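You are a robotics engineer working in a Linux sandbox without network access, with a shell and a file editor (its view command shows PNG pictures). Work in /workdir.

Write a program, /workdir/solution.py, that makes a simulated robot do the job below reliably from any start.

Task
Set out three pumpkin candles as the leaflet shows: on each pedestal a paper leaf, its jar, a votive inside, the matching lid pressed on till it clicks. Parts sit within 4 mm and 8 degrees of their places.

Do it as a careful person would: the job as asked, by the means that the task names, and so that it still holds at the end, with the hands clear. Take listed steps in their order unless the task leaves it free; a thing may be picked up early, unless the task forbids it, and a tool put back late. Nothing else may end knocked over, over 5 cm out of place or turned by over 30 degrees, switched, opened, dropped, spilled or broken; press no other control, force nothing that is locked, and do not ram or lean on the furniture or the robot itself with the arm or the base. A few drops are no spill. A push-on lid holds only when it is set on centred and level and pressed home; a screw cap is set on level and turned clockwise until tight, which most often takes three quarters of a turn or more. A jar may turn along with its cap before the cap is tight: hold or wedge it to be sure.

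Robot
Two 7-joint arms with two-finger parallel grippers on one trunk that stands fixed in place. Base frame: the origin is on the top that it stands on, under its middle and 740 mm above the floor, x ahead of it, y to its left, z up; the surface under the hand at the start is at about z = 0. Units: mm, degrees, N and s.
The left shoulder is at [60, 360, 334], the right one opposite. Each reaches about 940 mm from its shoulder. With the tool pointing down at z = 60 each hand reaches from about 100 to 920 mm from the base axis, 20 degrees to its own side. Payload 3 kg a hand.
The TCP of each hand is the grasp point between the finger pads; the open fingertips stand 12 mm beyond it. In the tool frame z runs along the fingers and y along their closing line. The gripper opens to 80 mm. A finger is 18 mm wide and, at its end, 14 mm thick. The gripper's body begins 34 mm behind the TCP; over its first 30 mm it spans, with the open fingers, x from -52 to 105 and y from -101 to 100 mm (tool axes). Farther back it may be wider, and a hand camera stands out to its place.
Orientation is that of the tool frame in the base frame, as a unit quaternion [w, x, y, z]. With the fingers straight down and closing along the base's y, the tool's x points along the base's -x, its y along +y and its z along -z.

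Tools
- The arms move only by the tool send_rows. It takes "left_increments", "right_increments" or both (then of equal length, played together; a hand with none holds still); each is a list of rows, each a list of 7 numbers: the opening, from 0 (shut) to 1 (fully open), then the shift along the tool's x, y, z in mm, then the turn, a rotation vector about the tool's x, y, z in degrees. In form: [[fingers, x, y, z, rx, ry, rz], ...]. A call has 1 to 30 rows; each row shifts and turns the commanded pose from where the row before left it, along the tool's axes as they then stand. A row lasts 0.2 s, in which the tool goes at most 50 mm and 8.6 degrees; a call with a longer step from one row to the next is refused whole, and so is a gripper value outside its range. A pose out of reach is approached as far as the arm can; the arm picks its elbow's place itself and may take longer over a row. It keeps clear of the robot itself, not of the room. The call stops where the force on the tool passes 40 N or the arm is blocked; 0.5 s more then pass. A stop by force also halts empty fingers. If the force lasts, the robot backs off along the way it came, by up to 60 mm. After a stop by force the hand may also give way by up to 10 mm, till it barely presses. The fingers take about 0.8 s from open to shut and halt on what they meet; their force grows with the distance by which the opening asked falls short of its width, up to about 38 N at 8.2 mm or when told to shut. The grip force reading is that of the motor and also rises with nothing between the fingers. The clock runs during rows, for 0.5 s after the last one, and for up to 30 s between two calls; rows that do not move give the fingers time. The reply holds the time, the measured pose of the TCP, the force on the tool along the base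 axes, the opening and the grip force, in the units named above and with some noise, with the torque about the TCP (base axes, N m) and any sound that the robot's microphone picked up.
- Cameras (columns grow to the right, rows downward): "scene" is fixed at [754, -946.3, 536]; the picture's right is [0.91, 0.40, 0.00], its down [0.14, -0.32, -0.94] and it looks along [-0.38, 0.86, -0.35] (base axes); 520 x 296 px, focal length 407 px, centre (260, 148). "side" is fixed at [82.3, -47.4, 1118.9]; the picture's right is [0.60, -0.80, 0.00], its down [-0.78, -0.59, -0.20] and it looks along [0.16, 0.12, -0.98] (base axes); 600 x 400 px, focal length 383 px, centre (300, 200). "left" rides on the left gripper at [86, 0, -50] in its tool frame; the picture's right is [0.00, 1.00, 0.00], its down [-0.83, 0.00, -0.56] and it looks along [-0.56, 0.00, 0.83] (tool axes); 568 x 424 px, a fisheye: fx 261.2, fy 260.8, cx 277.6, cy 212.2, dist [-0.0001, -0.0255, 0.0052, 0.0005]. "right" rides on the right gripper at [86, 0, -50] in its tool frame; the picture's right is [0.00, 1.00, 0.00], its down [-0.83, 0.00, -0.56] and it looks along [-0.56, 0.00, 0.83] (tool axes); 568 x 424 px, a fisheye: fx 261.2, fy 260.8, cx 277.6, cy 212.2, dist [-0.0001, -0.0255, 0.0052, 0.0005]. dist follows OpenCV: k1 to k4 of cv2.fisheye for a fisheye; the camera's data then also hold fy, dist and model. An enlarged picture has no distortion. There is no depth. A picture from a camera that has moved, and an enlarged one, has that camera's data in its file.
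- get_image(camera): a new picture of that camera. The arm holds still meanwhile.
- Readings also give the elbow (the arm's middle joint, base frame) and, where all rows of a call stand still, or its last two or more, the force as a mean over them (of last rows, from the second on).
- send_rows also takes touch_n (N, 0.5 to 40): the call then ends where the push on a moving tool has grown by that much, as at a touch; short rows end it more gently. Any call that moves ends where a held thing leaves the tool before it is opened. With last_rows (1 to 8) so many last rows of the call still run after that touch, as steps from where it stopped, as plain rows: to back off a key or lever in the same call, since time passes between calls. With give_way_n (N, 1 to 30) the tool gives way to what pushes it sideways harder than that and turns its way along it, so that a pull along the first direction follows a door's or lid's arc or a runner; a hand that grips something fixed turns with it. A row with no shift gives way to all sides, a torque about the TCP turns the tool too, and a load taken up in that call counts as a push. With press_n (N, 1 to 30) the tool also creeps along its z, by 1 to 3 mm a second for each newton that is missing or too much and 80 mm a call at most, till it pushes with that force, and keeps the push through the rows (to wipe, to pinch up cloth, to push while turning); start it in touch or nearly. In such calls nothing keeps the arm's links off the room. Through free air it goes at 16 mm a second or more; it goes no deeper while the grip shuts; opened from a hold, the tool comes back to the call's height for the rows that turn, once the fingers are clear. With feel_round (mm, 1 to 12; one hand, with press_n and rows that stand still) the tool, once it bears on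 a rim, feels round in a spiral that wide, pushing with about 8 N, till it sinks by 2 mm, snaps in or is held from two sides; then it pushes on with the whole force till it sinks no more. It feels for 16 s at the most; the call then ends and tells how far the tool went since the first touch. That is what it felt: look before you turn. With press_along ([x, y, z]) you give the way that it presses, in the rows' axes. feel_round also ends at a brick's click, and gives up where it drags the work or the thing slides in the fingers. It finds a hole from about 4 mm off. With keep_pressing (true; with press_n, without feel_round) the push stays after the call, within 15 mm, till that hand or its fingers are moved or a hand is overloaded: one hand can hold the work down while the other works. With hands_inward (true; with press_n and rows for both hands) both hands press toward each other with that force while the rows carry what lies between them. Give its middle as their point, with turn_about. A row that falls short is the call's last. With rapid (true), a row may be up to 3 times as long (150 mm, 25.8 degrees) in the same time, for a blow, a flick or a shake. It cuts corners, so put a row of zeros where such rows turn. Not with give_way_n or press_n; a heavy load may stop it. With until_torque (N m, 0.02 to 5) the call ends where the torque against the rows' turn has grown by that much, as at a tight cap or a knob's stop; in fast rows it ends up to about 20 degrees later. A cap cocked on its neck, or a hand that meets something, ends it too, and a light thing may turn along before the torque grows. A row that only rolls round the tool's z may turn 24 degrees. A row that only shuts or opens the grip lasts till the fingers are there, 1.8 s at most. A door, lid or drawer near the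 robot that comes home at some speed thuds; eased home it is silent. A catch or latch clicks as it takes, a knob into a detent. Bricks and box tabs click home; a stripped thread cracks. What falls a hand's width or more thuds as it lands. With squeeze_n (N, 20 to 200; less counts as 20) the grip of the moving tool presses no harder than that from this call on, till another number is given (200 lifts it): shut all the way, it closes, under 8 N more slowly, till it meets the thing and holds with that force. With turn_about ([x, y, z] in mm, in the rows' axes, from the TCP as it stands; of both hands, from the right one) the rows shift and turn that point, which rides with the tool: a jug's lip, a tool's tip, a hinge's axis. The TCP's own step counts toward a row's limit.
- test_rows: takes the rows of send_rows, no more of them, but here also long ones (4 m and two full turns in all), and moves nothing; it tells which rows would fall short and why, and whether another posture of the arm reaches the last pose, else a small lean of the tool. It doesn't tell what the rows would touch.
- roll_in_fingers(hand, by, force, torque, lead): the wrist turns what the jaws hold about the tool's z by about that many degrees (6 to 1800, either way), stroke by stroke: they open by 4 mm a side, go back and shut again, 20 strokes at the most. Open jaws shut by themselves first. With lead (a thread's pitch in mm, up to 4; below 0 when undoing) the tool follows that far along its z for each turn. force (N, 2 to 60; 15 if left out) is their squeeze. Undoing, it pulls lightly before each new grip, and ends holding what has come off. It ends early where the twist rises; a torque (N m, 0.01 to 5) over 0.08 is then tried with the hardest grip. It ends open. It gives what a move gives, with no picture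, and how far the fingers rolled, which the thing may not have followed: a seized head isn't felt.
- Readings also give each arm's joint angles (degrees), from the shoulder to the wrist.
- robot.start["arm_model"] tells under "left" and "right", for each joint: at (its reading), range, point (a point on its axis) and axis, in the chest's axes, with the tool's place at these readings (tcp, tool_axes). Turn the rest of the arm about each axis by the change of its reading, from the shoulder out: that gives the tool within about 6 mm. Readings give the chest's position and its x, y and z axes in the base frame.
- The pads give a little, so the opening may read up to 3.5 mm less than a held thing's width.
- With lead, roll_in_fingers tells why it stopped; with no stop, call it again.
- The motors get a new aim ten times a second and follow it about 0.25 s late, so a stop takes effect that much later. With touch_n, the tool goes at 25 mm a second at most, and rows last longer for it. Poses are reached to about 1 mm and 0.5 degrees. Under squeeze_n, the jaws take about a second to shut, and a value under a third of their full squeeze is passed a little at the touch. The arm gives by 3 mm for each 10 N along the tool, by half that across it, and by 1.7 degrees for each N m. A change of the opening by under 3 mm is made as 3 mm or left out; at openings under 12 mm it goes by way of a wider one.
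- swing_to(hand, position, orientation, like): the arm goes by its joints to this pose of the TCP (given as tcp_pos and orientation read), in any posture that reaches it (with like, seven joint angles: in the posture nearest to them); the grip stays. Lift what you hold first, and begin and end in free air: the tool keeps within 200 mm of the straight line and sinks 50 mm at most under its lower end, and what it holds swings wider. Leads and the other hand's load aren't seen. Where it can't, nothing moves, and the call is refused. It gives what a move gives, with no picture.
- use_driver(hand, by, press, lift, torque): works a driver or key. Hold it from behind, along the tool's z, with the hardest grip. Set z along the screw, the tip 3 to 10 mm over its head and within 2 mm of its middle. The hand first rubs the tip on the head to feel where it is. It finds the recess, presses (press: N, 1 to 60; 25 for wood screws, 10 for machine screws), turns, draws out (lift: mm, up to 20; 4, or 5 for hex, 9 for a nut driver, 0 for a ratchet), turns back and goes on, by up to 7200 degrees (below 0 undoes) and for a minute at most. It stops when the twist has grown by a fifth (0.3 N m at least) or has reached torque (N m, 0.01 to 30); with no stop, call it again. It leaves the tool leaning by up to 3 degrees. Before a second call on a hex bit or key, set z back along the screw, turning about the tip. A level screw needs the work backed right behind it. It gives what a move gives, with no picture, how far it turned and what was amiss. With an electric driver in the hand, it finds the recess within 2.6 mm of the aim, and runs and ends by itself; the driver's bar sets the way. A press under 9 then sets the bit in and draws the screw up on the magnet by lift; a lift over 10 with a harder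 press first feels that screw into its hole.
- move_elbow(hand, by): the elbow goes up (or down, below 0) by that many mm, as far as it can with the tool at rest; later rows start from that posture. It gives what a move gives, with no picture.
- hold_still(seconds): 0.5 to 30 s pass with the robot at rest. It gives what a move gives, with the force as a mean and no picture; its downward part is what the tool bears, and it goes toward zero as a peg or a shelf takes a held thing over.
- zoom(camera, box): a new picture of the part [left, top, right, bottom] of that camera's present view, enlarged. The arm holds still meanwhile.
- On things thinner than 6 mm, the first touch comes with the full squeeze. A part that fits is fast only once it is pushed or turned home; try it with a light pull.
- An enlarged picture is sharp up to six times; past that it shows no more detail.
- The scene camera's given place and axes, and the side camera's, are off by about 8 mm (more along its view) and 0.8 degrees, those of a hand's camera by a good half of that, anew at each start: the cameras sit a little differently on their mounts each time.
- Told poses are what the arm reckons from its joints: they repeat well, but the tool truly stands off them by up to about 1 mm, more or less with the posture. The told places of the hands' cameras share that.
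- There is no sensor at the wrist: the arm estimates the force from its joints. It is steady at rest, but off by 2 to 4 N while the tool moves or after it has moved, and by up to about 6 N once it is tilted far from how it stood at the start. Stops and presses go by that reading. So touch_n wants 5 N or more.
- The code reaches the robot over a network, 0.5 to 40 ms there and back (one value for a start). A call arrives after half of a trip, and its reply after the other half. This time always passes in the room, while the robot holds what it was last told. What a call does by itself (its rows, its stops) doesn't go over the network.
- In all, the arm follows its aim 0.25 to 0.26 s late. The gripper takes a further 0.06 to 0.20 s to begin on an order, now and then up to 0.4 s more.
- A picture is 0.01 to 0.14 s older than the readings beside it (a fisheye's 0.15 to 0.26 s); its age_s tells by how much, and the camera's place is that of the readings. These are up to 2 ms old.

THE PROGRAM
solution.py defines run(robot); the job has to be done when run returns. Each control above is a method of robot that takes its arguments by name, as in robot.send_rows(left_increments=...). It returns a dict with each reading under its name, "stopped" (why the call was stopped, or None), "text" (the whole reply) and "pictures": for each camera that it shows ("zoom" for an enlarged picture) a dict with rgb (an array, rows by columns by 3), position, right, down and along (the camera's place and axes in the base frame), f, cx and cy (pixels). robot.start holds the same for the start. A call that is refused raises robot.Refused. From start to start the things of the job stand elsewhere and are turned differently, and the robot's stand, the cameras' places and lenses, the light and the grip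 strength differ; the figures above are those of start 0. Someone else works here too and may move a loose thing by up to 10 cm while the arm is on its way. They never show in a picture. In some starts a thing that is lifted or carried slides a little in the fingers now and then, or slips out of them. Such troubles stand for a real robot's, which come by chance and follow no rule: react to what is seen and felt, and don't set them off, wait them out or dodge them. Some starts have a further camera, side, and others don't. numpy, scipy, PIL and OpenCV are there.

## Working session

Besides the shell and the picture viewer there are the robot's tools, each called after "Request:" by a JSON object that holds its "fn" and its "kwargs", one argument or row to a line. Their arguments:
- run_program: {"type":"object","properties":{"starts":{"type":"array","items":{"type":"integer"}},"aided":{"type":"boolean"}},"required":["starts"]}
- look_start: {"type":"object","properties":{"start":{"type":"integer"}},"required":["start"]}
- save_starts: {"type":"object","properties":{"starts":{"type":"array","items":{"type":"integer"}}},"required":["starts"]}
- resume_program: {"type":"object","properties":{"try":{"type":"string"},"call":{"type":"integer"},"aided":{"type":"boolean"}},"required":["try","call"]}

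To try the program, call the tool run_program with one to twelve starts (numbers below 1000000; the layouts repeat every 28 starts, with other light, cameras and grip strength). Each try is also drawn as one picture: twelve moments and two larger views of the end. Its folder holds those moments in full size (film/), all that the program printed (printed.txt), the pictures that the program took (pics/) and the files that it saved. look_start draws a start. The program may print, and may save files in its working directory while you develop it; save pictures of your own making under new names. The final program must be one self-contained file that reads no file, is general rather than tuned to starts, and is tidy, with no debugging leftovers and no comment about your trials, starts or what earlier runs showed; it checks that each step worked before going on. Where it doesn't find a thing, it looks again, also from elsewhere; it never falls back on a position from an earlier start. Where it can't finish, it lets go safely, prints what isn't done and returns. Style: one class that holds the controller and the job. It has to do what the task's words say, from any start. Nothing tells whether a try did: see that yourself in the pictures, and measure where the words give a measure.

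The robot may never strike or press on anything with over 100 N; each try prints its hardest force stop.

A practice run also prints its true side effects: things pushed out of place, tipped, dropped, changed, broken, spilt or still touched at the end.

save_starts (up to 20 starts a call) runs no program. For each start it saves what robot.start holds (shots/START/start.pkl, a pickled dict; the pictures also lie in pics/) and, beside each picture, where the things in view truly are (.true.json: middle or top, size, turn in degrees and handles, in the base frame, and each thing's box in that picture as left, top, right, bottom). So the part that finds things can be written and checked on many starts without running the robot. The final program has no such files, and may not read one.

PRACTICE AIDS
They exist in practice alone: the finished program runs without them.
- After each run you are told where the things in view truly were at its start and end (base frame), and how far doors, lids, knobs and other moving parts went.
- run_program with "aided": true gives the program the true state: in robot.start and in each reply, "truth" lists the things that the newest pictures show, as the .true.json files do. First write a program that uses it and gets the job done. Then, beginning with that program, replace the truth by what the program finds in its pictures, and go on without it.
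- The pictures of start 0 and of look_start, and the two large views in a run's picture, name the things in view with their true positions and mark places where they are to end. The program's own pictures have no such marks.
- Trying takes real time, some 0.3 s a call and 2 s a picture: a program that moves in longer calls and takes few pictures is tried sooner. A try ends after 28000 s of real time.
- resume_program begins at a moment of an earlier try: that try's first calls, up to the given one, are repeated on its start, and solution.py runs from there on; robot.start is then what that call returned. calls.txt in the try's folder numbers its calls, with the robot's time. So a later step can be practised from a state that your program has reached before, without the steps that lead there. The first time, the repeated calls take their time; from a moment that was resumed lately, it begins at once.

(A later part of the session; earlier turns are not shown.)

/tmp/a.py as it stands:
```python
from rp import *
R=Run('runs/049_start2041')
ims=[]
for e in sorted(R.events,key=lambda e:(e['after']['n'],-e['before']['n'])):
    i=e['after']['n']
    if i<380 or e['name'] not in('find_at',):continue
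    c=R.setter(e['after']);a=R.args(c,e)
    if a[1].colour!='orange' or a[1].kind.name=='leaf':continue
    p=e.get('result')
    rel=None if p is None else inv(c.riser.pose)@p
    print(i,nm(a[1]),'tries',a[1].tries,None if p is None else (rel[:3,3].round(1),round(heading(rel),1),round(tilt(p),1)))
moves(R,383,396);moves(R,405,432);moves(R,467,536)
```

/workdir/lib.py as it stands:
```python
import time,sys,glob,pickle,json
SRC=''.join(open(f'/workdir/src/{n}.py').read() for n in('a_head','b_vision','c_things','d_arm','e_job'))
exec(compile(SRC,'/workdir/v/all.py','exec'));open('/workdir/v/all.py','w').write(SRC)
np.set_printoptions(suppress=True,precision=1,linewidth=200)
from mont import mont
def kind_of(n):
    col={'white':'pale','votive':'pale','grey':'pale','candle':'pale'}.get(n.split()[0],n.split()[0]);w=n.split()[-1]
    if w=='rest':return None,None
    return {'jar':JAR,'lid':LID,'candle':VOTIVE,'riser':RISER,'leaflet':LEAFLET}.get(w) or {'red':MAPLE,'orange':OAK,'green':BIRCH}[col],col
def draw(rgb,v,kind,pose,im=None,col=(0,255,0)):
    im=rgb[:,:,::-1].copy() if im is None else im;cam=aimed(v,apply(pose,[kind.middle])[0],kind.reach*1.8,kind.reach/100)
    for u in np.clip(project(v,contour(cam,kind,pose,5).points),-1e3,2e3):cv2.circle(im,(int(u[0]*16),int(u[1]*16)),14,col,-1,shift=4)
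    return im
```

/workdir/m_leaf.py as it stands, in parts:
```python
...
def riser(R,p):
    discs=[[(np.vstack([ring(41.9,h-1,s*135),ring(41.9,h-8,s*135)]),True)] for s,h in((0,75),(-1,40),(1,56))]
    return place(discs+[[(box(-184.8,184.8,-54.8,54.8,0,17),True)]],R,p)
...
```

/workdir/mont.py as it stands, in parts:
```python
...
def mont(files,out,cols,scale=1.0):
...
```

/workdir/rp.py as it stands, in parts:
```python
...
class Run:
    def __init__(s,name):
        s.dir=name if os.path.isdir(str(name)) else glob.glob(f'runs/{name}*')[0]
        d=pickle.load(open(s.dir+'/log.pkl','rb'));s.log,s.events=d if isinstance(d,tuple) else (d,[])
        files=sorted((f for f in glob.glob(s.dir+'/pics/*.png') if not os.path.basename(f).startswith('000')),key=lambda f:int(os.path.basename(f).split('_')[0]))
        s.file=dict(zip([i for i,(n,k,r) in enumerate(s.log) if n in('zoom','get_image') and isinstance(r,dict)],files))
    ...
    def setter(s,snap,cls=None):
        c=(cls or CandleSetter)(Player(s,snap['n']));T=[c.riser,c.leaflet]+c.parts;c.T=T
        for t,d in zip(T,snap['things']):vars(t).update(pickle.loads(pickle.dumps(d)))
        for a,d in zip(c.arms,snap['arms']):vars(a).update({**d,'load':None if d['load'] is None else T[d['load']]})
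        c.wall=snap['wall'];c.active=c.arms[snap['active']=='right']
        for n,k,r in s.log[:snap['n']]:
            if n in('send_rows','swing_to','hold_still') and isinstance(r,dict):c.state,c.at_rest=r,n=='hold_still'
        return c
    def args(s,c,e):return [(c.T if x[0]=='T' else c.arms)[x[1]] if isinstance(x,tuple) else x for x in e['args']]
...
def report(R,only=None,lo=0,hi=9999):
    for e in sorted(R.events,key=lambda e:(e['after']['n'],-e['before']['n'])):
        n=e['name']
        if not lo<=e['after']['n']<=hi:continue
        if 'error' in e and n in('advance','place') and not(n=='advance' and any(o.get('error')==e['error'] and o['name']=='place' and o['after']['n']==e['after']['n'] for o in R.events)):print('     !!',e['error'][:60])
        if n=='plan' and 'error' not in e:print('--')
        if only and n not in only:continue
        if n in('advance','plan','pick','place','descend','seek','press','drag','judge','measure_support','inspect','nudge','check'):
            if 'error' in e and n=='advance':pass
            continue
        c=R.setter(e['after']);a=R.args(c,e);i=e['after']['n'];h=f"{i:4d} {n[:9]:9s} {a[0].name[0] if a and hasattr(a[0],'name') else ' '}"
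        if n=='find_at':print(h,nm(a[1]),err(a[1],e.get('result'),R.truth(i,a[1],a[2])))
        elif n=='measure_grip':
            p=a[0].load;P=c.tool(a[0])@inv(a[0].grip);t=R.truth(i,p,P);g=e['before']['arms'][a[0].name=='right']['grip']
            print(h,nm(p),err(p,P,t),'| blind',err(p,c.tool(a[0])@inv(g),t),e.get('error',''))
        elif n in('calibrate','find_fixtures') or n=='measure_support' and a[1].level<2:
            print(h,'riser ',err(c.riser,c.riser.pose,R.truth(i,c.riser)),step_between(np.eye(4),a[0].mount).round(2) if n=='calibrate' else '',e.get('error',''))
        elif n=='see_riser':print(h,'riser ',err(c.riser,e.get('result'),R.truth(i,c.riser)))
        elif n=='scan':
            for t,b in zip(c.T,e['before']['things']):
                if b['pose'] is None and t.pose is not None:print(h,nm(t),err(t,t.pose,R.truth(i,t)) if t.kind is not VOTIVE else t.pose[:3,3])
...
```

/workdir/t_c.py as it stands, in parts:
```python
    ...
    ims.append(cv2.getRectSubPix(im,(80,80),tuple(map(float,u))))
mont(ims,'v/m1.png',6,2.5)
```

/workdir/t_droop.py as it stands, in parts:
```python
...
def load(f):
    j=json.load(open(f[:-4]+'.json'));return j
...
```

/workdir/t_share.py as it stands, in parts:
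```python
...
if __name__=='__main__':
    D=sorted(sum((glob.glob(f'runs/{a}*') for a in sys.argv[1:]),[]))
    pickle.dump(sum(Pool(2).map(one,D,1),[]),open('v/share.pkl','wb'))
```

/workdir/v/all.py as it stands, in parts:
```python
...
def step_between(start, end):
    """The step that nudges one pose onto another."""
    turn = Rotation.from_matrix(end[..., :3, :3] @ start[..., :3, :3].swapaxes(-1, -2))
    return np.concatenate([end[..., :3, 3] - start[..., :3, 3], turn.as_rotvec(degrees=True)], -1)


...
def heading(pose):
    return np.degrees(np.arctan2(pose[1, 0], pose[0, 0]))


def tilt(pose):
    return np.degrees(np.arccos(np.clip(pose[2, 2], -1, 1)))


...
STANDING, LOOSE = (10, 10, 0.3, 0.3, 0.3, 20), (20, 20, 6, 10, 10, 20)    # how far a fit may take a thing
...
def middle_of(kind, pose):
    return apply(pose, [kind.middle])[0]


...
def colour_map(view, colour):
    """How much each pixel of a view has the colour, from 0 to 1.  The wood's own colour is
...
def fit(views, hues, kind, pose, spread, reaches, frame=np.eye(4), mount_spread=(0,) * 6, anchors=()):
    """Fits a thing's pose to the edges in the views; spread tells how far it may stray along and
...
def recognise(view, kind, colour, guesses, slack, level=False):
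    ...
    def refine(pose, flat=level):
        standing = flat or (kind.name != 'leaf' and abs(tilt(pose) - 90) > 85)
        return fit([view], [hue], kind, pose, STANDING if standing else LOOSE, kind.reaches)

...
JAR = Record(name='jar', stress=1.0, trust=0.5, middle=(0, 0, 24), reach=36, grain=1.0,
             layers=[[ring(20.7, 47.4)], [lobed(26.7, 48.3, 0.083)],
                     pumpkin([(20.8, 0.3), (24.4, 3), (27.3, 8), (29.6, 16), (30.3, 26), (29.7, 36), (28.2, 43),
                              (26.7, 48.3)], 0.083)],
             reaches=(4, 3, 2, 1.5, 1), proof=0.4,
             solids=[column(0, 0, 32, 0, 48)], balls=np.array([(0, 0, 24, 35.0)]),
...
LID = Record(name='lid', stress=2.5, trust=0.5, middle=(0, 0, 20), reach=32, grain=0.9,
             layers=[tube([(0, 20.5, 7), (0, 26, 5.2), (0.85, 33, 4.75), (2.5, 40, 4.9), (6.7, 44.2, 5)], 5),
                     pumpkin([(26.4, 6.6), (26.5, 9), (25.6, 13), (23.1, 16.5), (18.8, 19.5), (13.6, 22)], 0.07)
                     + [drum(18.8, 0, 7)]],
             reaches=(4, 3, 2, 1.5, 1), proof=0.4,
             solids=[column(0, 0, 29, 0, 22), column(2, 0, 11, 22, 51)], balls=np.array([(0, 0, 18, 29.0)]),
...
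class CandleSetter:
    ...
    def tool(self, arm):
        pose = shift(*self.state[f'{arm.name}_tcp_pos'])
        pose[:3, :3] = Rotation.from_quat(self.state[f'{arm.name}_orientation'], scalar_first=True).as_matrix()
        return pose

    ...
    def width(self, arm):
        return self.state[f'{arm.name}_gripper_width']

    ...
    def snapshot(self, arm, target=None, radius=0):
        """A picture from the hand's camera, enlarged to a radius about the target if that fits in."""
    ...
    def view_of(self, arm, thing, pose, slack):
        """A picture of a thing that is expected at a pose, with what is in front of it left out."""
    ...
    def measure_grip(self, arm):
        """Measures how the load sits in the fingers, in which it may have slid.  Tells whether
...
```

```bash
cd /workdir && echo $PYTHONPATH; PYTHONPATH=.:$PYTHONPATH python /tmp/a.py
```

```text
383 oralid tries 1 (array([ 289.8, -139. ,    0. ]), np.float64(-84.4), np.float64(0.1))
398 oralid tries 2 (array([216.2, -49.7,   0.2]), np.float64(-166.1), np.float64(0.1))
405 oralid tries 3 (array([214.9, -49.8,   0.2]), np.float64(-166.8), np.float64(0.0))
417 orajar tries 2 (array([134. ,   0.5,  56.9]), np.float64(35.8), np.float64(0.0))
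431 oralid tries 3 (array([139.3,   3.7,  98.1]), np.float64(-156.7), np.float64(0.0))
467 oralid tries 4 (array([141.3,   3.7,  98.1]), np.float64(-143.4), np.float64(0.0))
477 orajar tries 2 (array([134.8,   0.5,  56.9]), np.float64(29.0), np.float64(0.1))
491 oralid tries 4 (array([136. ,   1.3,  98. ]), np.float64(-150.8), np.float64(0.1))
495 oralid tries 5 (array([134. ,   3.7,  98. ]), np.float64(-157.2), np.float64(0.1))
505 oralid tries 5 (array([130.4,   4.5,  98. ]), np.float64(79.9), np.float64(0.0))
509 oralid tries 6 (array([128.2,  -1. ,  98. ]), np.float64(57.6), np.float64(0.1))
513 oralid tries 7 (array([127.2,  -0.2,  98.2]), np.float64(60.6), np.float64(0.1))
523 orajar tries 2 (array([130.7,   8.1,  56.9]), np.float64(35.1), np.float64(0.1))
534 oralid tries 7 (array([126.9,  14. ,  98.1]), np.float64(-166.6), np.float64(0.1))
539 oralid tries 7 (array([126.6,  14.5,  98.2]), np.float64(-165.6), np.float64(0.1))
551 oralid tries 7 (array([134.5,   0. ,  98.3]), np.float64(154.1), np.float64(0.1))
558 oralid tries 7 (array([134.8,   0.6,  98.3]), np.float64(154.0), np.float64(0.3))
570 oralid tries 7 (array([135.1,   0.3,  98.4]), np.float64(114.8), np.float64(0.2))
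578 oralid tries 7 (array([134.1,   0. ,  98.5]), np.float64(114.1), np.float64(0.3))
590 oralid tries 7 (array([133.7,  -0. ,  98.6]), np.float64(74.4), np.float64(0.3))
595 oralid tries 7 (array([133.4,   0.2,  98.6]), np.float64(74.5), np.float64(0.5))
607 oralid tries 7 (array([134.4,  -0.3,  98.7]), np.float64(34.9), np.float64(0.5))
612 oralid tries 7 (array([134.7,  -0.3,  98.7]), np.float64(33.7), np.float64(0.5))
624 oralid tries 7 (array([135.6,  -0.9,  98.8]), np.float64(51.5), np.float64(0.4))
634 oralid tries 7 (array([135.4,  -0.8,  98.9]), np.float64(51.7), np.float64(0.3))
383 every row is in reach
384 send_ l 4 {'touch_n': 12} [228.5 -96.2  66.9] F [0.8 0.  1.1] w 36.5  
385 send_ l 2 {'touch_n': 8} [229.  -95.9  43.5] F [1.  0.2 3. ] w 36.5  
386 send_ l 2 {'touch_n': 8} [228.7 -96.2  36.5] F [1.1 0.1 3.6] w 36.5  
387 send_ l 1 {'squeeze_n': 200} [228.7 -96.2  36.5] F [1.2 0.1 3.7] w 8.6  
388 send_ l 6 {} [228.3 -95.4 126.9] F [ 2.4 -0.7 -1.1] w 8.6  
389 swing l 0 {} [333.7   7.7 194. ] F [ 0.2  0.1 -0.9] w 0.0 stopped (left hand): the held thing left the tool; the commanded pose is now the measured one thud
390 swing l 0 {} [311.1  60.1 251.7] F [ 1.5  0.2 -1.9] w 0.0  
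394 send_ l 1 {} [311.2  60.  251.6] F [ 1.4  0.3 -2. ] w 37.1  
395 swing l 0 {} [308.9 -34.1 125.4] F [2.6 1.  1.7] w 37.1  
405 every row is in reach
406 send_ r 4 {'touch_n': 12} [315.2 -12.4  68.3] F [ 1.5  0.9 -1.1] w 37.4  
407 send_ r 2 {'touch_n': 8} [315.8 -12.7  45.4] F [ 0.7  1.4 -0.6] w 37.4  
408 send_ r 2 {'touch_n': 8} [315.8 -12.9  38.2] F [1.5 0.9 0.2] w 37.4  
409 send_ r 1 {'squeeze_n': 200} [316.  -12.9  38.6] F [2.3 1.4 1. ] w 11.8  
410 send_ r 5 {} [319.5 -27.6 126.1] F [ 1.7 -0.5 -2.1] w 11.8  
411 swing r 0 {} [320.4 -27.8 175.2] F [ 0.8 -0.6 -2.1] w 11.5  
412 swing r 0 {} [316.8  50.5 201.9] F [ 0.9 -1.9 -0.7] w 11.5  
413 swing r 0 {} [361.6  81.8 224.3] F [-0.7 -0.4 -1.3] w 11.5  
417 every row is in reach
418 send_ r 4 {'touch_n': 12} [361.2  66.4 165.3] F [ 0.2 -0.9 -2.2] w 9.9  
419 send_ r 2 {'touch_n': 8} [361.8  65.9 143. ] F [-0.2  0.5 -0.3] w 9.6  
420 send_ r 6 {'touch_n': 6} [361.6  66.1 141.9] F [-0.7  0.1 -0.7] w 9.6 stopped in row 3 (right hand): the force on the tool changed by as much as was asked; the commanded pose now lies on the row's line, as far along as the tool got 
421 send_ r 8 {'press_n': 18} [362.6  69.6 140. ] F [ 0.4  1.1 16.3] w 9.6  
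422 send_ r 1 {} [362.7  69.5 139.9] F [ 1.1 -0.3 -1. ] w 19.5  
423 send_ r 8 {'press_n': 18} [364.2  71.3 137.8] F [ 1.1 -1.5 16.9] w 19.8  
424 send_ r 8 {'press_n': 26} [365.   72.5 137.5] F [ 1.6 -2.7 25.8] w 19.8  
425 send_ r 1 {} [365.   72.4 137. ] F [-0.2  0.6  0.3] w 37.8  
426 send_ r 5 {} [359.3  78.7 212.1] F [ 1.1 -2.4  0.3] w 37.8  
427 swing r 0 {} [349.6  89.5 272.6] F [ 0.4 -2.2 -1.3] w 37.8  
431 send_ r 1 {} [349.5  89.5 272.5] F [ 0.3 -2.3 -1.2] w 37.8  
467 every row is in reach
468 send_ r 3 {'touch_n': 12} [363.3  64.2 165.9] F [ 0.6 -0.2  0.6] w 37.8  
469 send_ r 2 {'touch_n': 8} [363.4  63.8 143.6] F [ 0.5 -1.  -1.1] w 37.8  
470 send_ r 2 {'touch_n': 8} [364.1  63.8 137.7] F [ 0.  -1.6  2.9] w 37.4  
471 send_ r 1 {'squeeze_n': 200} [363.   63.6 137.1] F [-0.1 -0.8  2.5] w 8.6  
472 send_ r 5 {} [373.4  51.1 223.2] F [ 1.  -1.7 -1.2] w 8.6  
473 swing r 0 {} [361.1  80.7 224.7] F [ 0.7 -2.  -0.7] w 8.6  
477 every row is in reach
478 send_ r 4 {'touch_n': 12} [362.3  64.3 167.2] F [0.2 0.6 0.2] w 8.6  
479 send_ r 2 {'touch_n': 8} [362.3  64.4 143.7] F [-0.1  1.3  0.3] w 8.6  
480 send_ r 6 {'touch_n': 6} [362.8  64.5 143.2] F [-0.6  1.   0.5] w 8.6 stopped in row 3 (right hand): the force on the tool changed by as much as was asked; the commanded pose now lies on the row's line, as far along as the tool got 
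481 send_ r 8 {'press_n': 18} [363.3  67.3 139.3] F [-0.6  3.6 16. ] w 8.6  
482 send_ r 1 {} [362.8  67.6 139.8] F [0.3 2.3 0.5] w 18.6  
483 send_ r 8 {'press_n': 18} [363.6  68.5 135.7] F [-1.4 -2.1 16.7] w 18.9  
484 send_ r 8 {'press_n': 26} [363.8  69.1 135.4] F [-0.7 -3.3 24.2] w 18.9  
485 send_ r 1 {} [363.9  69.1 135.9] F [0.  1.4 1.9] w 37.4  
486 send_ r 6 {} [359.1  77.9 214.1] F [ 0.9 -0.8 -2.1] w 37.8  
487 swing r 0 {} [349.9  89.5 272.7] F [ 0.7 -1.4 -0.7] w 37.8  
491 send_ r 1 {} [349.9  89.4 272.5] F [ 0.7 -1.3 -0.9] w 37.8  
492 swing r 0 {} [369.8  56.  224.1] F [ 1.5  0.9 -0.6] w 37.8  
495 every row is in reach
496 send_ r 4 {'touch_n': 12} [364.1  71.2 165.8] F [ 0.9 -0.1 -0.7] w 37.8  
497 send_ r 2 {'touch_n': 8} [364.   71.3 143. ] F [ 1.3  0.4 -0.1] w 37.8  
498 send_ r 2 {'touch_n': 8} [364.   71.5 137.5] F [ 0.4 -1.1  3.7] w 37.8  
499 send_ r 1 {'squeeze_n': 200} [365.   72.  138.3] F [1.5 0.8 5.1] w 8.6  
500 send_ r 5 {} [369.1  59.7 212.3] F [ 0.3 -0.1 -1.5] w 0.0 stopped in row 5 (right hand): the held thing left the tool; the commanded pose is now the measured one 
501 swing r 0 {} [383.3  55.1 272.7] F [ 0.6  1.  -1.4] w 0.0  
505 send_ r 1 {} [383.3  55.2 272.5] F [ 0.5  1.3 -1.3] w 37.1  
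506 swing r 0 {} [368.9  71.5 224.4] F [ 0.3 -2.3 -1.1] w 37.1  
509 send_ r 1 {} [368.8  71.6 224.3] F [ 0.5 -2.2 -1.1] w 37.1  
510 swing r 0 {} [362.9  73.1 224.1] F [ 0.1 -0.8 -2.2] w 37.1  
513 every row is in reach
514 send_ r 3 {'touch_n': 12} [363.1  73.9 164. ] F [ 0.7 -0.6  0. ] w 37.1  
515 send_ r 2 {'touch_n': 8} [363.1  74.1 141.3] F [ 1.2 -1.5 -1.4] w 37.1  
516 send_ r 2 {'touch_n': 8} [363.5  74.5 135.2] F [ 0.9 -1.7  1.7] w 37.1  
517 send_ r 1 {'squeeze_n': 200} [364.1  75.  138.1] F [ 0.5 -1.   6.9] w 9.0  
518 send_ r 5 {} [363.1  74.  224.7] F [-1.1 -0.9 -1.3] w 9.0  
519 swing r 0 {} [364.2  65.4 227.6] F [ 1.7  0.  -0.7] w 9.0  
523 every row is in reach
524 send_ r 4 {'touch_n': 12} [371.2  70.4 168. ] F [ 0.7  0.5 -0.5] w 9.0  
525 send_ r 2 {'touch_n': 8} [371.5  70.5 144.5] F [ 0.4 -0.7 -1.8] w 9.0  
526 send_ r 6 {'touch_n': 6} [371.1  71.3 138.5] F [ 0.7 -1.2 -0.9] w 9.0 stopped in row 5 (right hand): the force on the tool changed by as much as was asked; the commanded pose now lies on the row's line, as far along as the tool got 
527 send_ r 8 {'press_n': 18} [371.5  72.2 135. ] F [-1.8 -2.4 16. ] w 9.0  snap
528 send_ r 1 {} [371.3  72.1 135.5] F [ 0.8 -1.1 -1.6] w 36.8  
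529 send_ r 5 {} [371.2  68.4 219.3] F [0.4 0.2 0.3] w 36.8  
530 swing r 0 {} [356.9  93.6 272.1] F [-3.4 -1.1  1.5] w 36.8  
535 send_ r 1 {} [357.   93.5 272.2] F [-3.3 -0.9  1.4] w 36.8  
```

```bash
cd /workdir && cat mont.py; cat > /tmp/a.py <<'EOF'
from rp import *
R=Run('runs/049_start2041')
ims=[]
for e in sorted(R.events,key=lambda e:(e['after']['n'],-e['before']['n'])):
    i=e['after']['n']
    if i<380 or e['name'] not in('find_at','measure_grip'):continue
    c=R.setter(e['before']);a=R.args(c,e)
    part=a[1] if e['name']=='find_at' else a[0].load
    if part.colour!='orange' or part.kind.name!='lid':continue
    if e['name']=='find_at':
        v=c.view_of(a[0],part,a[2],a[3]);p=e.get('result')
    else:
        v=c.snapshot(a[0],middle_of(LID,c.tool(a[0])@inv(a[0].grip)),LID.reach*1.15+8)
        p=c.tool(a[0])@inv(e['after']['arms'][a[0].name=='right']['grip'])
    im=draw(c.robot.last['rgb'],v,LID,p) if p is not None else c.robot.last['rgb'][:,:,::-1].copy()
    im=cv2.resize(im,(380,380));cv2.putText(im,str(i),(5,20),0,.7,(255,255,255),2)
    ims.append(im)
print(len(ims))
ims=ims[:16]
while len(ims)%4:ims.append(ims[0]*0)
cv2.imwrite('v/m1.png',np.vstack([np.hstack(ims[k:k+4]) for k in range(0,len(ims),4)]))
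EOF
python /tmp/a.py
```

```text
import sys,cv2,numpy as np
def mont(files,out,cols,scale=1.0):
    ims=[cv2.imread(f) if isinstance(f,str) else f for f in files]
    ims=[i for i in ims if i is not None]
    ims=[cv2.resize(i,None,fx=scale,fy=scale,interpolation=cv2.INTER_CUBIC if scale>1 else cv2.INTER_AREA) for i in ims]
    H=max(i.shape[0] for i in ims);W=max(i.shape[1] for i in ims)
    rows=(len(ims)+cols-1)//cols
    M=np.zeros((rows*H,cols*W,3),np.uint8)
    for k,i in enumerate(ims):
        r,c=divmod(k,cols);M[r*H:r*H+i.shape[0],c*W:c*W+i.shape[1]]=i
    cv2.imwrite(out,M)
if __name__=='__main__':
    mont(sys.argv[4:],sys.argv[1],int(sys.argv[2]),float(sys.argv[3]))
25
```

View /workdir/v/m1.png

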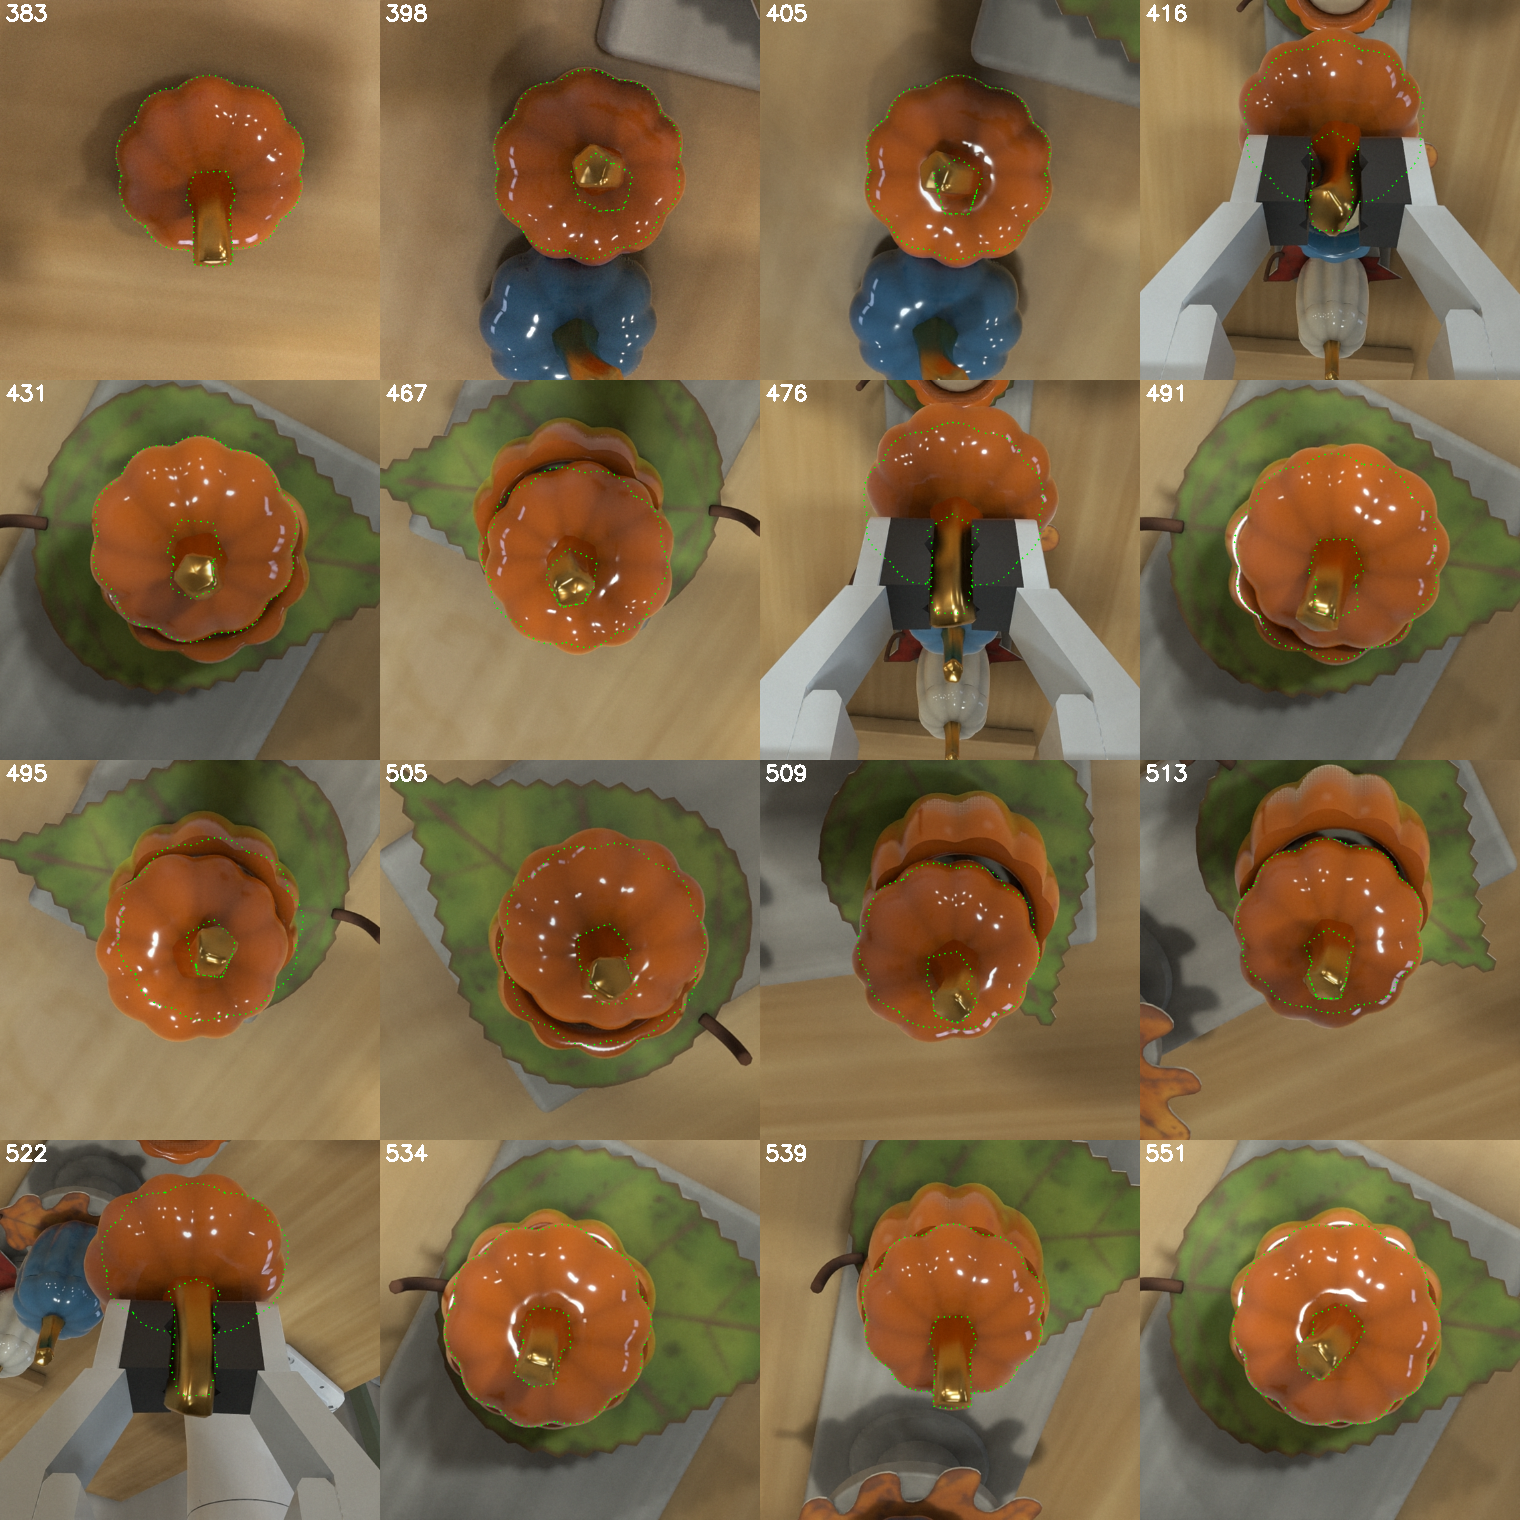

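```bash
cd /workdir && cat > /tmp/a.py <<'EOF'
from rp import *
R=Run('runs/049_start2041')
ims=[]
for e in sorted(R.events,key=lambda e:(e['after']['n'],-e['before']['n'])):
    i=e['after']['n']
    if i not in (398,405,431,467,491,495,505,509,513) or e['name'] not in('find_at',):continue
    c=R.setter(e['before']);a=R.args(c,e);part=a[1]
    v=c.view_of(a[0],part,a[2],a[3]);p=e.get('result');hue=colour_map(v,'orange')
    print(i,'fallen',part.fallen,a[3:])
    fs=[fit([v],[hue],LID,p@t,STANDING,LID.reaches) for t in JAR.turns]
    print(' standing',[(round(f.quality,2),round(f.evidence)) for f in fs])
    gs=[fit([v],[hue],LID,p@t,LOOSE,(6,5,4,3,2,1.5,1)) for t in JAR.turns]
    print(' loose   ',[(round(f.quality,2),round(f.evidence),round(tilt(f.pose))) for f in gs])
    b=max(gs,key=lambda f:f.evidence)
    print(' best',(inv(c.riser.pose)@b.pose)[:3,3].round(1),heading(inv(c.riser.pose)@b.pose).round(1),tilt(b.pose).round(1))
    im=draw(c.robot.last['rgb'],v,LID,b.pose)
    im=cv2.resize(im,(480,480));cv2.putText(im,str(i),(5,20),0,.7,(255,255,255),2)
    ims.append(im)
mont(ims,'v/m1.png',3)
for e in R.events:
    i=e['after']['n']
    if e['name']=='measure_grip' and i in(361,416,449,476,522):
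        c=R.setter(e['before']);a=R.args(c,e);arm=a[0];tool=c.tool(arm)
        v=c.snapshot(arm,middle_of(LID,tool@inv(arm.grip)),LID.reach*1.15+8);hue=colour_map(v,arm.load.colour)
        f=fit([v],[hue],LID,tool@inv(arm.grip),(2,1,2,1.5,1.5,1.5),(3,2,1.5,1,1),tool)
        g=fit([v],[hue],LID,tool@inv(arm.grip),(4,1,4,8,12,8),(8,6,4,3,2,1.5,1,1),tool)
        print(i,e.get('result'),'q',round(f.quality,2),'shown',round(f.shown,2),'wide',round(g.quality,2),step_between(inv(tool)@f.pose,inv(tool)@g.pose).round(1),step_between(inv(arm.grip),inv(e['after']['arms'][arm.name=='right']['grip'])).round(1))
EOF
python /tmp/a.py
```

```text
398 fallen True [14, False]
 standing [(np.float64(0.57), 70), (np.float64(0.56), 68), (np.float64(0.55), 64), (np.float64(0.62), 84), (np.float64(0.62), 90), (np.float64(0.54), 68), (np.float64(0.6), 86), (np.float64(0.61), 91), (np.float64(0.55), 66), (np.float64(0.59), 81)]
 loose    [(np.float64(0.65), 90, 11), (np.float64(0.64), 103, 11), (np.float64(0.67), 106, 5), (np.float64(0.59), 76, 1), (np.float64(0.61), 84, 4), (np.float64(0.58), 80, 3), (np.float64(0.59), 81, 5), (np.float64(0.63), 95, 5), (np.float64(0.62), 90, 4), (np.float64(0.69), 109, 8)]
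 best [216.3 -50.7   5.2] 158.4 7.7
405 fallen True [14, False]
 standing [(np.float64(0.53), 63), (np.float64(0.52), 54), (np.float64(0.52), 53), (np.float64(0.46), 34), (np.float64(0.49), 51), (np.float64(0.47), 39), (np.float64(0.47), 43), (np.float64(0.46), 36), (np.float64(0.54), 59), (np.float64(0.45), 30)]
 loose    [(np.float64(0.67), 109, 5), (np.float64(0.65), 102, 4), (np.float64(0.68), 103, 7), (np.float64(0.67), 99, 11), (np.float64(0.65), 105, 4), (np.float64(0.65), 98, 7), (np.float64(0.67), 110, 3), (np.float64(0.59), 76, 6), (np.float64(0.63), 96, 9), (np.float64(0.64), 92, 5)]
 best [214.9 -49.9   5.7] 49.9 2.9
431 fallen False [10]
 standing [(np.float64(0.55), 62), (np.float64(0.53), 58), (np.float64(0.53), 54), (np.float64(0.59), 77), (np.float64(0.55), 59), (np.float64(0.57), 61), (np.float64(0.56), 60), (np.float64(0.59), 75), (np.float64(0.59), 74), (np.float64(0.56), 66)]
 loose    [(np.float64(0.64), 92, 3), (np.float64(0.57), 69, 2), (np.float64(0.59), 69, 5), (np.float64(0.62), 77, 6), (np.float64(0.59), 64, 5), (np.float64(0.58), 65, 1), (np.float64(0.63), 79, 3), (np.float64(0.63), 76, 4), (np.float64(0.6), 70, 7), (np.float64(0.6), 80, 8)]
 best [139.1   4.3 100.8] -157.2 2.6
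467 fallen False [14, False]
 standing [(np.float64(0.53), 60), (np.float64(0.45), 34), (np.float64(0.41), 20), (np.float64(0.48), 43), (np.float64(0.49), 50), (np.float64(0.48), 44), (np.float64(0.57), 76), (np.float64(0.54), 60), (np.float64(0.51), 52), (np.float64(0.52), 55)]
 loose    [(np.float64(0.7), 111, 3), (np.float64(0.58), 74, 9), (np.float64(0.62), 90, 8), (np.float64(0.59), 77, 5), (np.float64(0.51), 55, 4), (np.float64(0.63), 94, 3), (np.float64(0.55), 69, 4), (np.float64(0.68), 105, 6), (np.float64(0.63), 92, 6), (np.float64(0.65), 100, 5)]
 best [138.8   4.5 105.5] -156.7 3.1
491 fallen False [10]
 standing [(np.float64(0.49), 45), (np.float64(0.48), 40), (np.float64(0.58), 75), (np.float64(0.52), 52), (np.float64(0.47), 37), (np.float64(0.5), 40), (np.float64(0.6), 78), (np.float64(0.5), 48), (np.float64(0.53), 57), (np.float64(0.58), 73)]
 loose    [(np.float64(0.56), 64, 5), (np.float64(0.57), 71, 6), (np.float64(0.54), 58, 7), (np.float64(0.53), 51, 6), (np.float64(0.53), 60, 8), (np.float64(0.56), 58, 2), (np.float64(0.58), 62, 4), (np.float64(0.55), 56, 6), (np.float64(0.5), 48, 3), (np.float64(0.58), 70, 2)]
 best [135.9   0.2  99.7] -115.1 6.2
495 fallen False [14, False]
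 standing [(np.float64(0.52), 55), (np.float64(0.49), 45), (np.float64(0.57), 74), (np.float64(0.48), 43), (np.float64(0.44), 31), (np.float64(0.51), 51), (np.float64(0.51), 57), (np.float64(0.53), 57), (np.float64(0.49), 44), (np.float64(0.55), 66)]
 loose    [(np.float64(0.56), 66, 3), (np.float64(0.54), 60, 1), (np.float64(0.47), 36, 6), (np.float64(0.5), 45, 4), (np.float64(0.56), 75, 3), (np.float64(0.5), 49, 3), (np.float64(0.58), 81, 5), (np.float64(0.52), 57, 4), (np.float64(0.54), 63, 3), (np.float64(0.51), 51, 3)]
 best [131.8   4.8 102.3] 54.2 4.5
505 fallen False [10]
 standing [(np.float64(0.51), 50), (np.float64(0.45), 33), (np.float64(0.51), 50), (np.float64(0.52), 53), (np.float64(0.44), 27), (np.float64(0.53), 50), (np.float64(0.48), 42), (np.float64(0.56), 66), (np.float64(0.52), 52), (np.float64(0.52), 53)]
 loose    [(np.float64(0.57), 68, 3), (np.float64(0.56), 68, 5), (np.float64(0.54), 59, 3), (np.float64(0.54), 64, 6), (np.float64(0.58), 78, 7), (np.float64(0.53), 64, 5), (np.float64(0.51), 54, 7), (np.float64(0.54), 57, 5), (np.float64(0.5), 46, 3), (np.float64(0.52), 53, 4)]
 best [128.6   2.1 103.8] -139.3 7.2
509 fallen False [14, False]
 standing [(np.float64(0.56), 69), (np.float64(0.52), 57), (np.float64(0.56), 72), (np.float64(0.54), 62), (np.float64(0.52), 56), (np.float64(0.56), 70), (np.float64(0.53), 61), (np.float64(0.59), 78), (np.float64(0.54), 62), (np.float64(0.46), 38)]
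 loose    [(np.float64(0.61), 82, 4), (np.float64(0.53), 66, 7), (np.float64(0.6), 80, 12), (np.float64(0.57), 72, 1), (np.float64(0.66), 106, 4), (np.float64(0.56), 73, 15), (np.float64(0.59), 86, 12), (np.float64(0.57), 75, 10), (np.float64(0.61), 86, 7), (np.float64(0.57), 75, 4)]
 best [128.2   1.2 103.6] -151.0 4.1
513 fallen False [14, False]
 standing [(np.float64(0.56), 75), (np.float64(0.53), 60), (np.float64(0.55), 68), (np.float64(0.5), 52), (np.float64(0.59), 82), (np.float64(0.54), 65), (np.float64(0.52), 55), (np.float64(0.51), 52), (np.float64(0.54), 68), (np.float64(0.51), 50)]
 loose    [(np.float64(0.57), 80, 4), (np.float64(0.63), 89, 7), (np.float64(0.62), 99, 4), (np.float64(0.62), 90, 6), (np.float64(0.61), 89, 8), (np.float64(0.54), 62, 5), (np.float64(0.55), 66, 4), (np.float64(0.6), 84, 7), (np.float64(0.53), 62, 4), (np.float64(0.62), 84, 6)]
 best [127.7   1.4 105.8] 132.7 3.5
361 None q 0.83 shown 0.38 wide 0.84 [-0.  -0.  -0.2  0.3 -0.4 -0.3] [-0.  -0.2 -0.7  0.2 -0.  -0.2]
416 None q 0.58 shown 0.42 wide 0.61 [ 2.1 -0.1  0.1 -1.8 -7.9 -1.3] [ 0.6 -0.4 -0.5 -0.3  0.3  0. ]
449 None q 0.81 shown 0.38 wide 0.83 [ 0.1 -0.  -0.3  0.2 -0.5 -0.7] [ 0.7 -0.2 -0.6  0.4 -0.1 -0.3]
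476 None q 0.51 shown 0.35 wide 0.51 [ 0.7 -0.  -0.8  0.2  2.3 -1.7] [0. 0. 0. 0. 0. 0.]
522 None q 0.51 shown 0.38 wide 0.54 [ 2.9 -0.1  0.5 -0.5 -0.7 -4.1] [ 0.9  0.4 -0.   0.3 -0.   0. ]
```

View /workdir/v/m1.png

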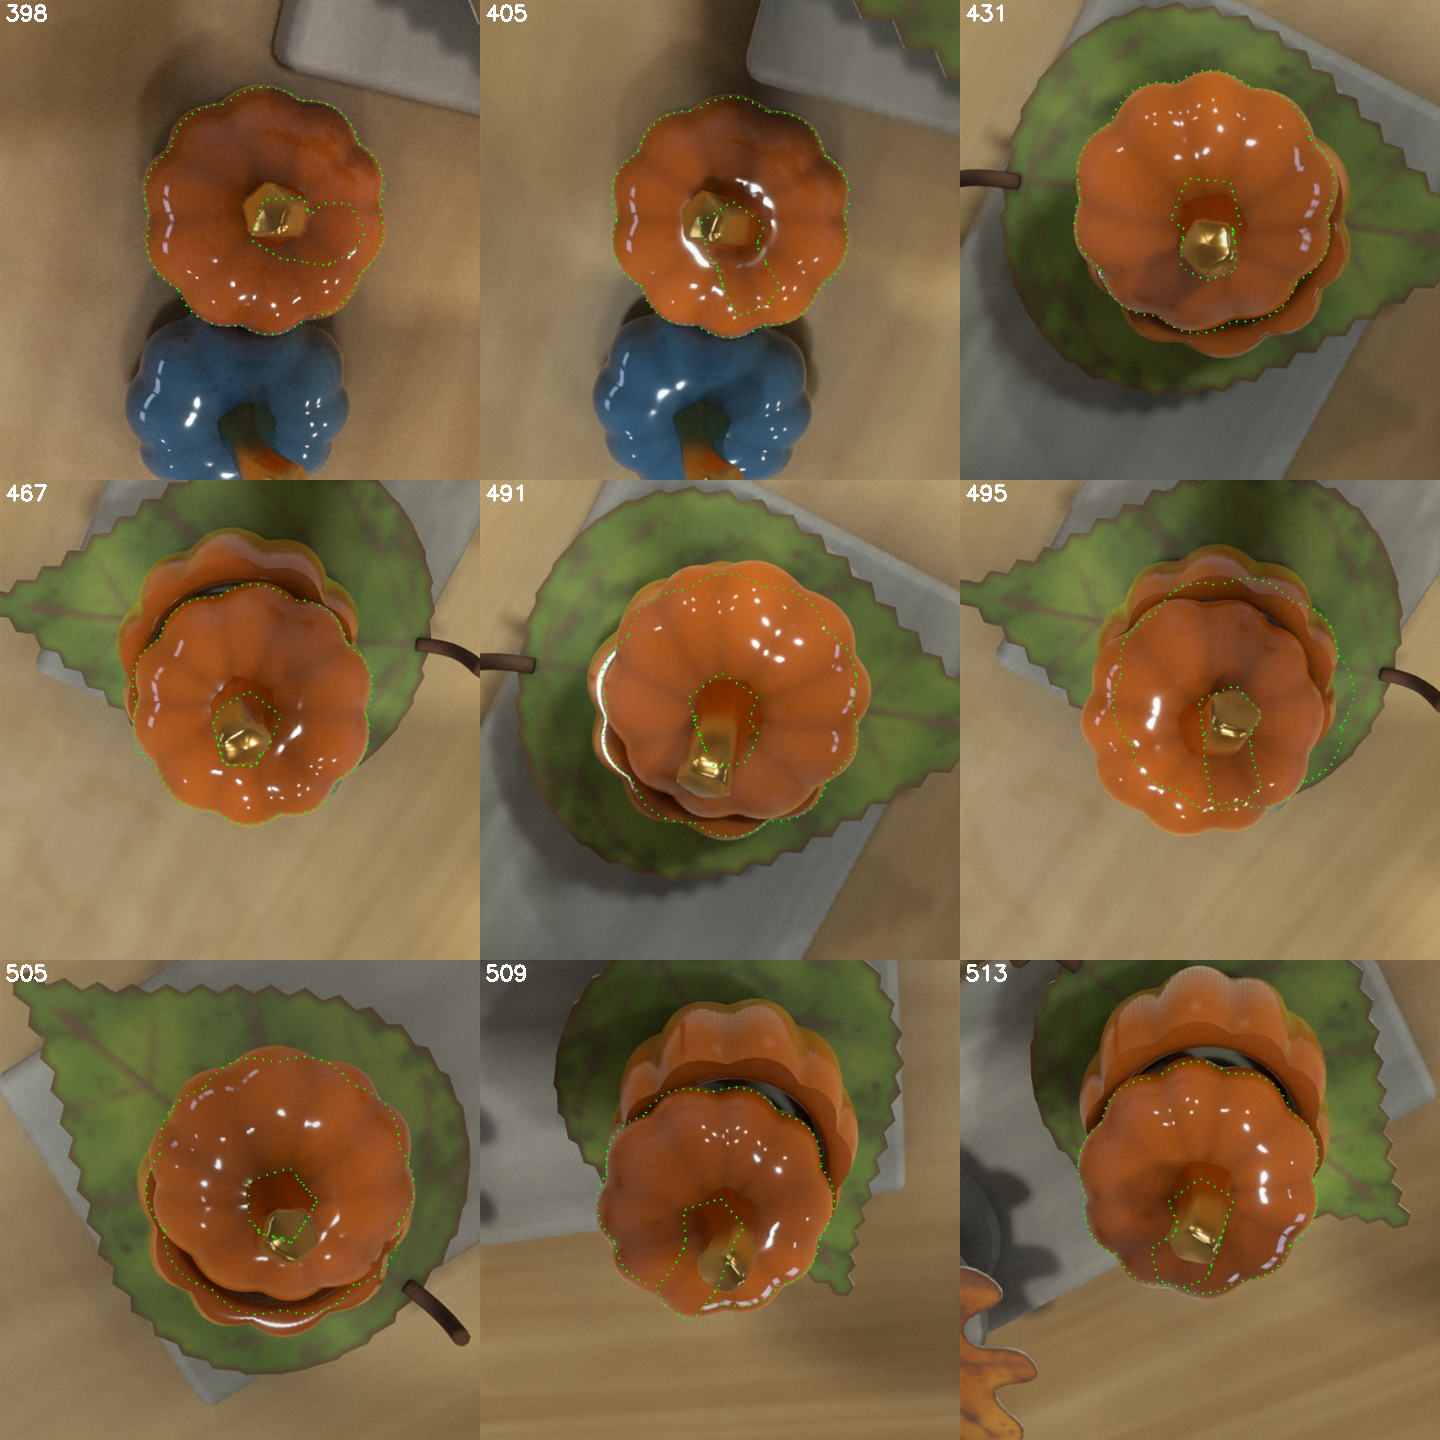

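```bash
cd /workdir && nproc && cat > t_gq.py <<'EOF'
from rp import *
import lib
from multiprocessing import Pool
def one(d):
    cv2.setNumThreads(1)
    try:R=Run(d)
    except Exception as x:return []
    out=[]
    ev=sorted(R.events,key=lambda e:(e['after']['n'],-e['before']['n']))
    for e in ev:
        if e['name']!='measure_grip':continue
        try:
            c=R.setter(e['before']);arm=R.args(c,e)[0]
            if arm.load.kind is not LID:continue
            part=arm.load
            if not hasattr(part.hold,'play'):continue
            fits=[];orig=lib.fit
            def spy(*a,**k):
                f=orig(*a,**k);fits.append(f);return f
            lib.fit=spy
            try:c.measure_grip(arm)
            finally:lib.fit=orig
            pl=[p for p in ev if p['name']=='place' and p['before']['n']<=e['before']['n'] and p['after']['n']>=e['after']['n']]
            best=max(fits,key=lambda f:f.evidence)
            out.append((os.path.basename(d)[:14],e['after']['n'],part.colour,round(fits[0].quality,2),round(best.quality,2),round(fits[0].shown,2),c.width(arm),pl[0].get('error','')[:30] if pl else '?',len(pl[0]['args']) if pl else 0))
        except Exception as x:out.append((d,e['after']['n'],'ERR',9,9,0,0,repr(x)[:50],0))
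    return out
if __name__=='__main__':
    ds=[d for a in sys.argv[1:] for d in sorted(glob.glob(f'runs/{a}*')) if os.path.exists(d+'/log.pkl')]
    with Pool(4) as P:rs=sum(P.map(one,ds),[])
    pickle.dump(rs,open('v/gq.pkl','wb'))
    print(len(rs))
    for r in sorted(rs,key=lambda r:r[4])[:40]:print(*r)
    print([r for r in rs if r[7] and r[2]!='ERR'])
    print(np.percentile([r[4] for r in rs if r[2]!='ERR'],[5,10,25,50,75]).round(2).tolist())
EOF
OMP_NUM_THREADS=1 OPENBLAS_NUM_THREADS=1 timeout 570 python t_gq.py 038 039 040 041 042 043 044 046 047 048 049
```

```text
2
157
043_start1307 882 pale 0.49 0.49 0.22 8.6  2
040_start1410 435 pale 0.55 0.55 0.24 8.6  2
049_start2033 436 pale 0.54 0.55 0.34 8.6  2
049_start2041 522 orange 0.52 0.55 0.4 9.0  2
049_start2040 387 blue 0.56 0.56 0.38 8.8  2
038_start1302 168 orange 0.54 0.58 0.86 51.5  2
038_start1316 148 orange 0.54 0.6 0.8 51.6  2
049_start2041 476 orange 0.47 0.6 0.34 8.6 it did not click 2
043_start1320 1070 blue 0.61 0.61 0.36 8.4  2
049_start2041 416 orange 0.55 0.61 0.42 11.5 it did not click 2
044_start1424 388 blue 0.62 0.62 0.37 8.6  2
038_start1316 93 pale 0.61 0.64 0.79 51.6  2
049_start2033 350 pale 0.64 0.64 0.86 51.4  2
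049_start2039 409 blue 0.65 0.65 0.32 8.6  2
043_start1316 768 blue 0.64 0.66 0.34 8.6  2
046_start2024 566 pale 0.66 0.66 0.42 9.2  2
044_start1423 437 blue 0.67 0.67 0.35 8.5  2
038_start1316 200 blue 0.67 0.68 0.83 51.6  2
040_start1413 386 blue 0.68 0.68 0.4 8.5  2
044_start1423 358 pale 0.68 0.68 0.35 8.4  2
047_start2030 764 blue 0.64 0.68 0.32 8.3  2
048_start2028 347 pale 0.68 0.69 0.39 8.6  2
048_start2028 520 blue 0.69 0.69 0.39 8.6  2
049_start2034 337 pale 0.69 0.69 0.34 8.6  2
040_start1418 369 pale 0.7 0.7 0.4 8.5  2
044_start1426 382 blue 0.7 0.7 0.39 8.7  2
046_start2027 685 blue 0.7 0.7 0.41 8.4  2
047_start2028 928 blue 0.7 0.7 0.42 8.6  2
049_start2039 350 pale 0.7 0.7 0.36 8.4  2
040_start1411 381 blue 0.71 0.71 0.43 8.6  2
040_start1414 395 blue 0.71 0.71 0.41 8.6  2
044_start1419 504 pale 0.71 0.71 0.49 9.7  2
049_start2042 397 blue 0.71 0.71 0.39 8.6  2
040_start1415 384 orange 0.73 0.72 0.38 8.6  2
040_start1418 426 blue 0.66 0.72 0.34 8.5  2
044_start1420 416 blue 0.69 0.72 0.35 8.4  2
047_start2028 798 pale 0.72 0.72 0.4 8.6  2
047_start2029 469 blue 0.72 0.72 0.4 8.6 the blue jar is not where it w 2
040_start1414 340 pale 0.73 0.73 0.53 8.6  2
040_start1415 356 pale 0.73 0.73 0.42 8.6  2
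[('047_start2028', 876, 'blue', np.float64(0.8), np.float64(0.81), np.float64(0.36), 8.6, 'the blue jar is not where it w', 2), ('047_start2028', 879, 'blue', np.float64(0.84), np.float64(0.84), np.float64(0.37), 8.6, 'the blue jar is not where it w', 2), ('047_start2028', 882, 'blue', np.float64(0.82), np.float64(0.82), np.float64(0.37), 8.6, 'the blue jar is not where it w', 2), ('047_start2029', 469, 'blue', np.float64(0.72), np.float64(0.72), np.float64(0.4), 8.6, 'the blue jar is not where it w', 2), ('047_start2029', 472, 'blue', np.float64(0.75), np.float64(0.75), np.float64(0.43), 8.6, 'the blue jar is not where it w', 2), ('047_start2029', 473, 'blue', np.float64(0.74), np.float64(0.74), np.float64(0.42), 8.6, 'the blue jar is not where it w', 2), ('047_start2029', 502, 'blue', np.float64(0.77), np.float64(0.77), np.float64(0.37), 8.6, 'DROPPED from 15', 2), ('047_start2030', 707, 'blue', np.float64(0.83), np.float64(0.83), np.float64(0.38), 8.5, 'the blue jar is not where it w', 2), ('047_start2030', 710, 'blue', np.float64(0.84), np.float64(0.84), np.float64(0.37), 8.5, 'the blue jar is not where it w', 2), ('047_start2030', 713, 'blue', np.float64(0.84), np.float64(0.84), np.float64(0.37), 8.5, 'the blue jar is not where it w', 2), ('048_start2028', 395, 'orange', np.float64(0.78), np.float64(0.78), np.float64(0.39), 8.6, 'DROPPED from 14', 2), ('048_start2028', 479, 'blue', np.float64(0.8), np.float64(0.82), np.float64(0.37), 8.6, 'the blue jar is not where it w', 2), ('048_start2028', 482, 'blue', np.float64(0.83), np.float64(0.83), np.float64(0.37), 8.6, 'the blue jar is not where it w', 2), ('048_start2028', 485, 'blue', np.float64(0.81), np.float64(0.81), np.float64(0.36), 8.6, 'the blue jar is not where it w', 2), ('048_start2031', 427, 'orange', np.float64(0.8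), np.float64(0.8), np.float64(0.38), 8.8, 'DROPPED from 27', 2), ('048_start2031', 525, 'blue', np.float64(0.78), np.float64(0.78), np.float64(0.38), 8.6, 'the blue jar is not where it w', 2), ('048_start2031', 528, 'blue', np.float64(0.78), np.float64(0.78), np.float64(0.39), 8.6, 'the blue jar is not where it w', 2), ('048_start2031', 531, 'blue', np.float64(0.79), np.float64(0.79), np.float64(0.38), 8.6, 'the blue jar is not where it w', 2), ('049_start2041', 416, 'orange', np.float64(0.55), np.float64(0.61), np.float64(0.42), 11.5, 'it did not click', 2), ('049_start2041', 476, 'orange', np.float64(0.47), np.float64(0.6), np.float64(0.34), 8.6, 'it did not click', 2)]
[0.61, 0.67, 0.73, 0.79, 0.82]
```

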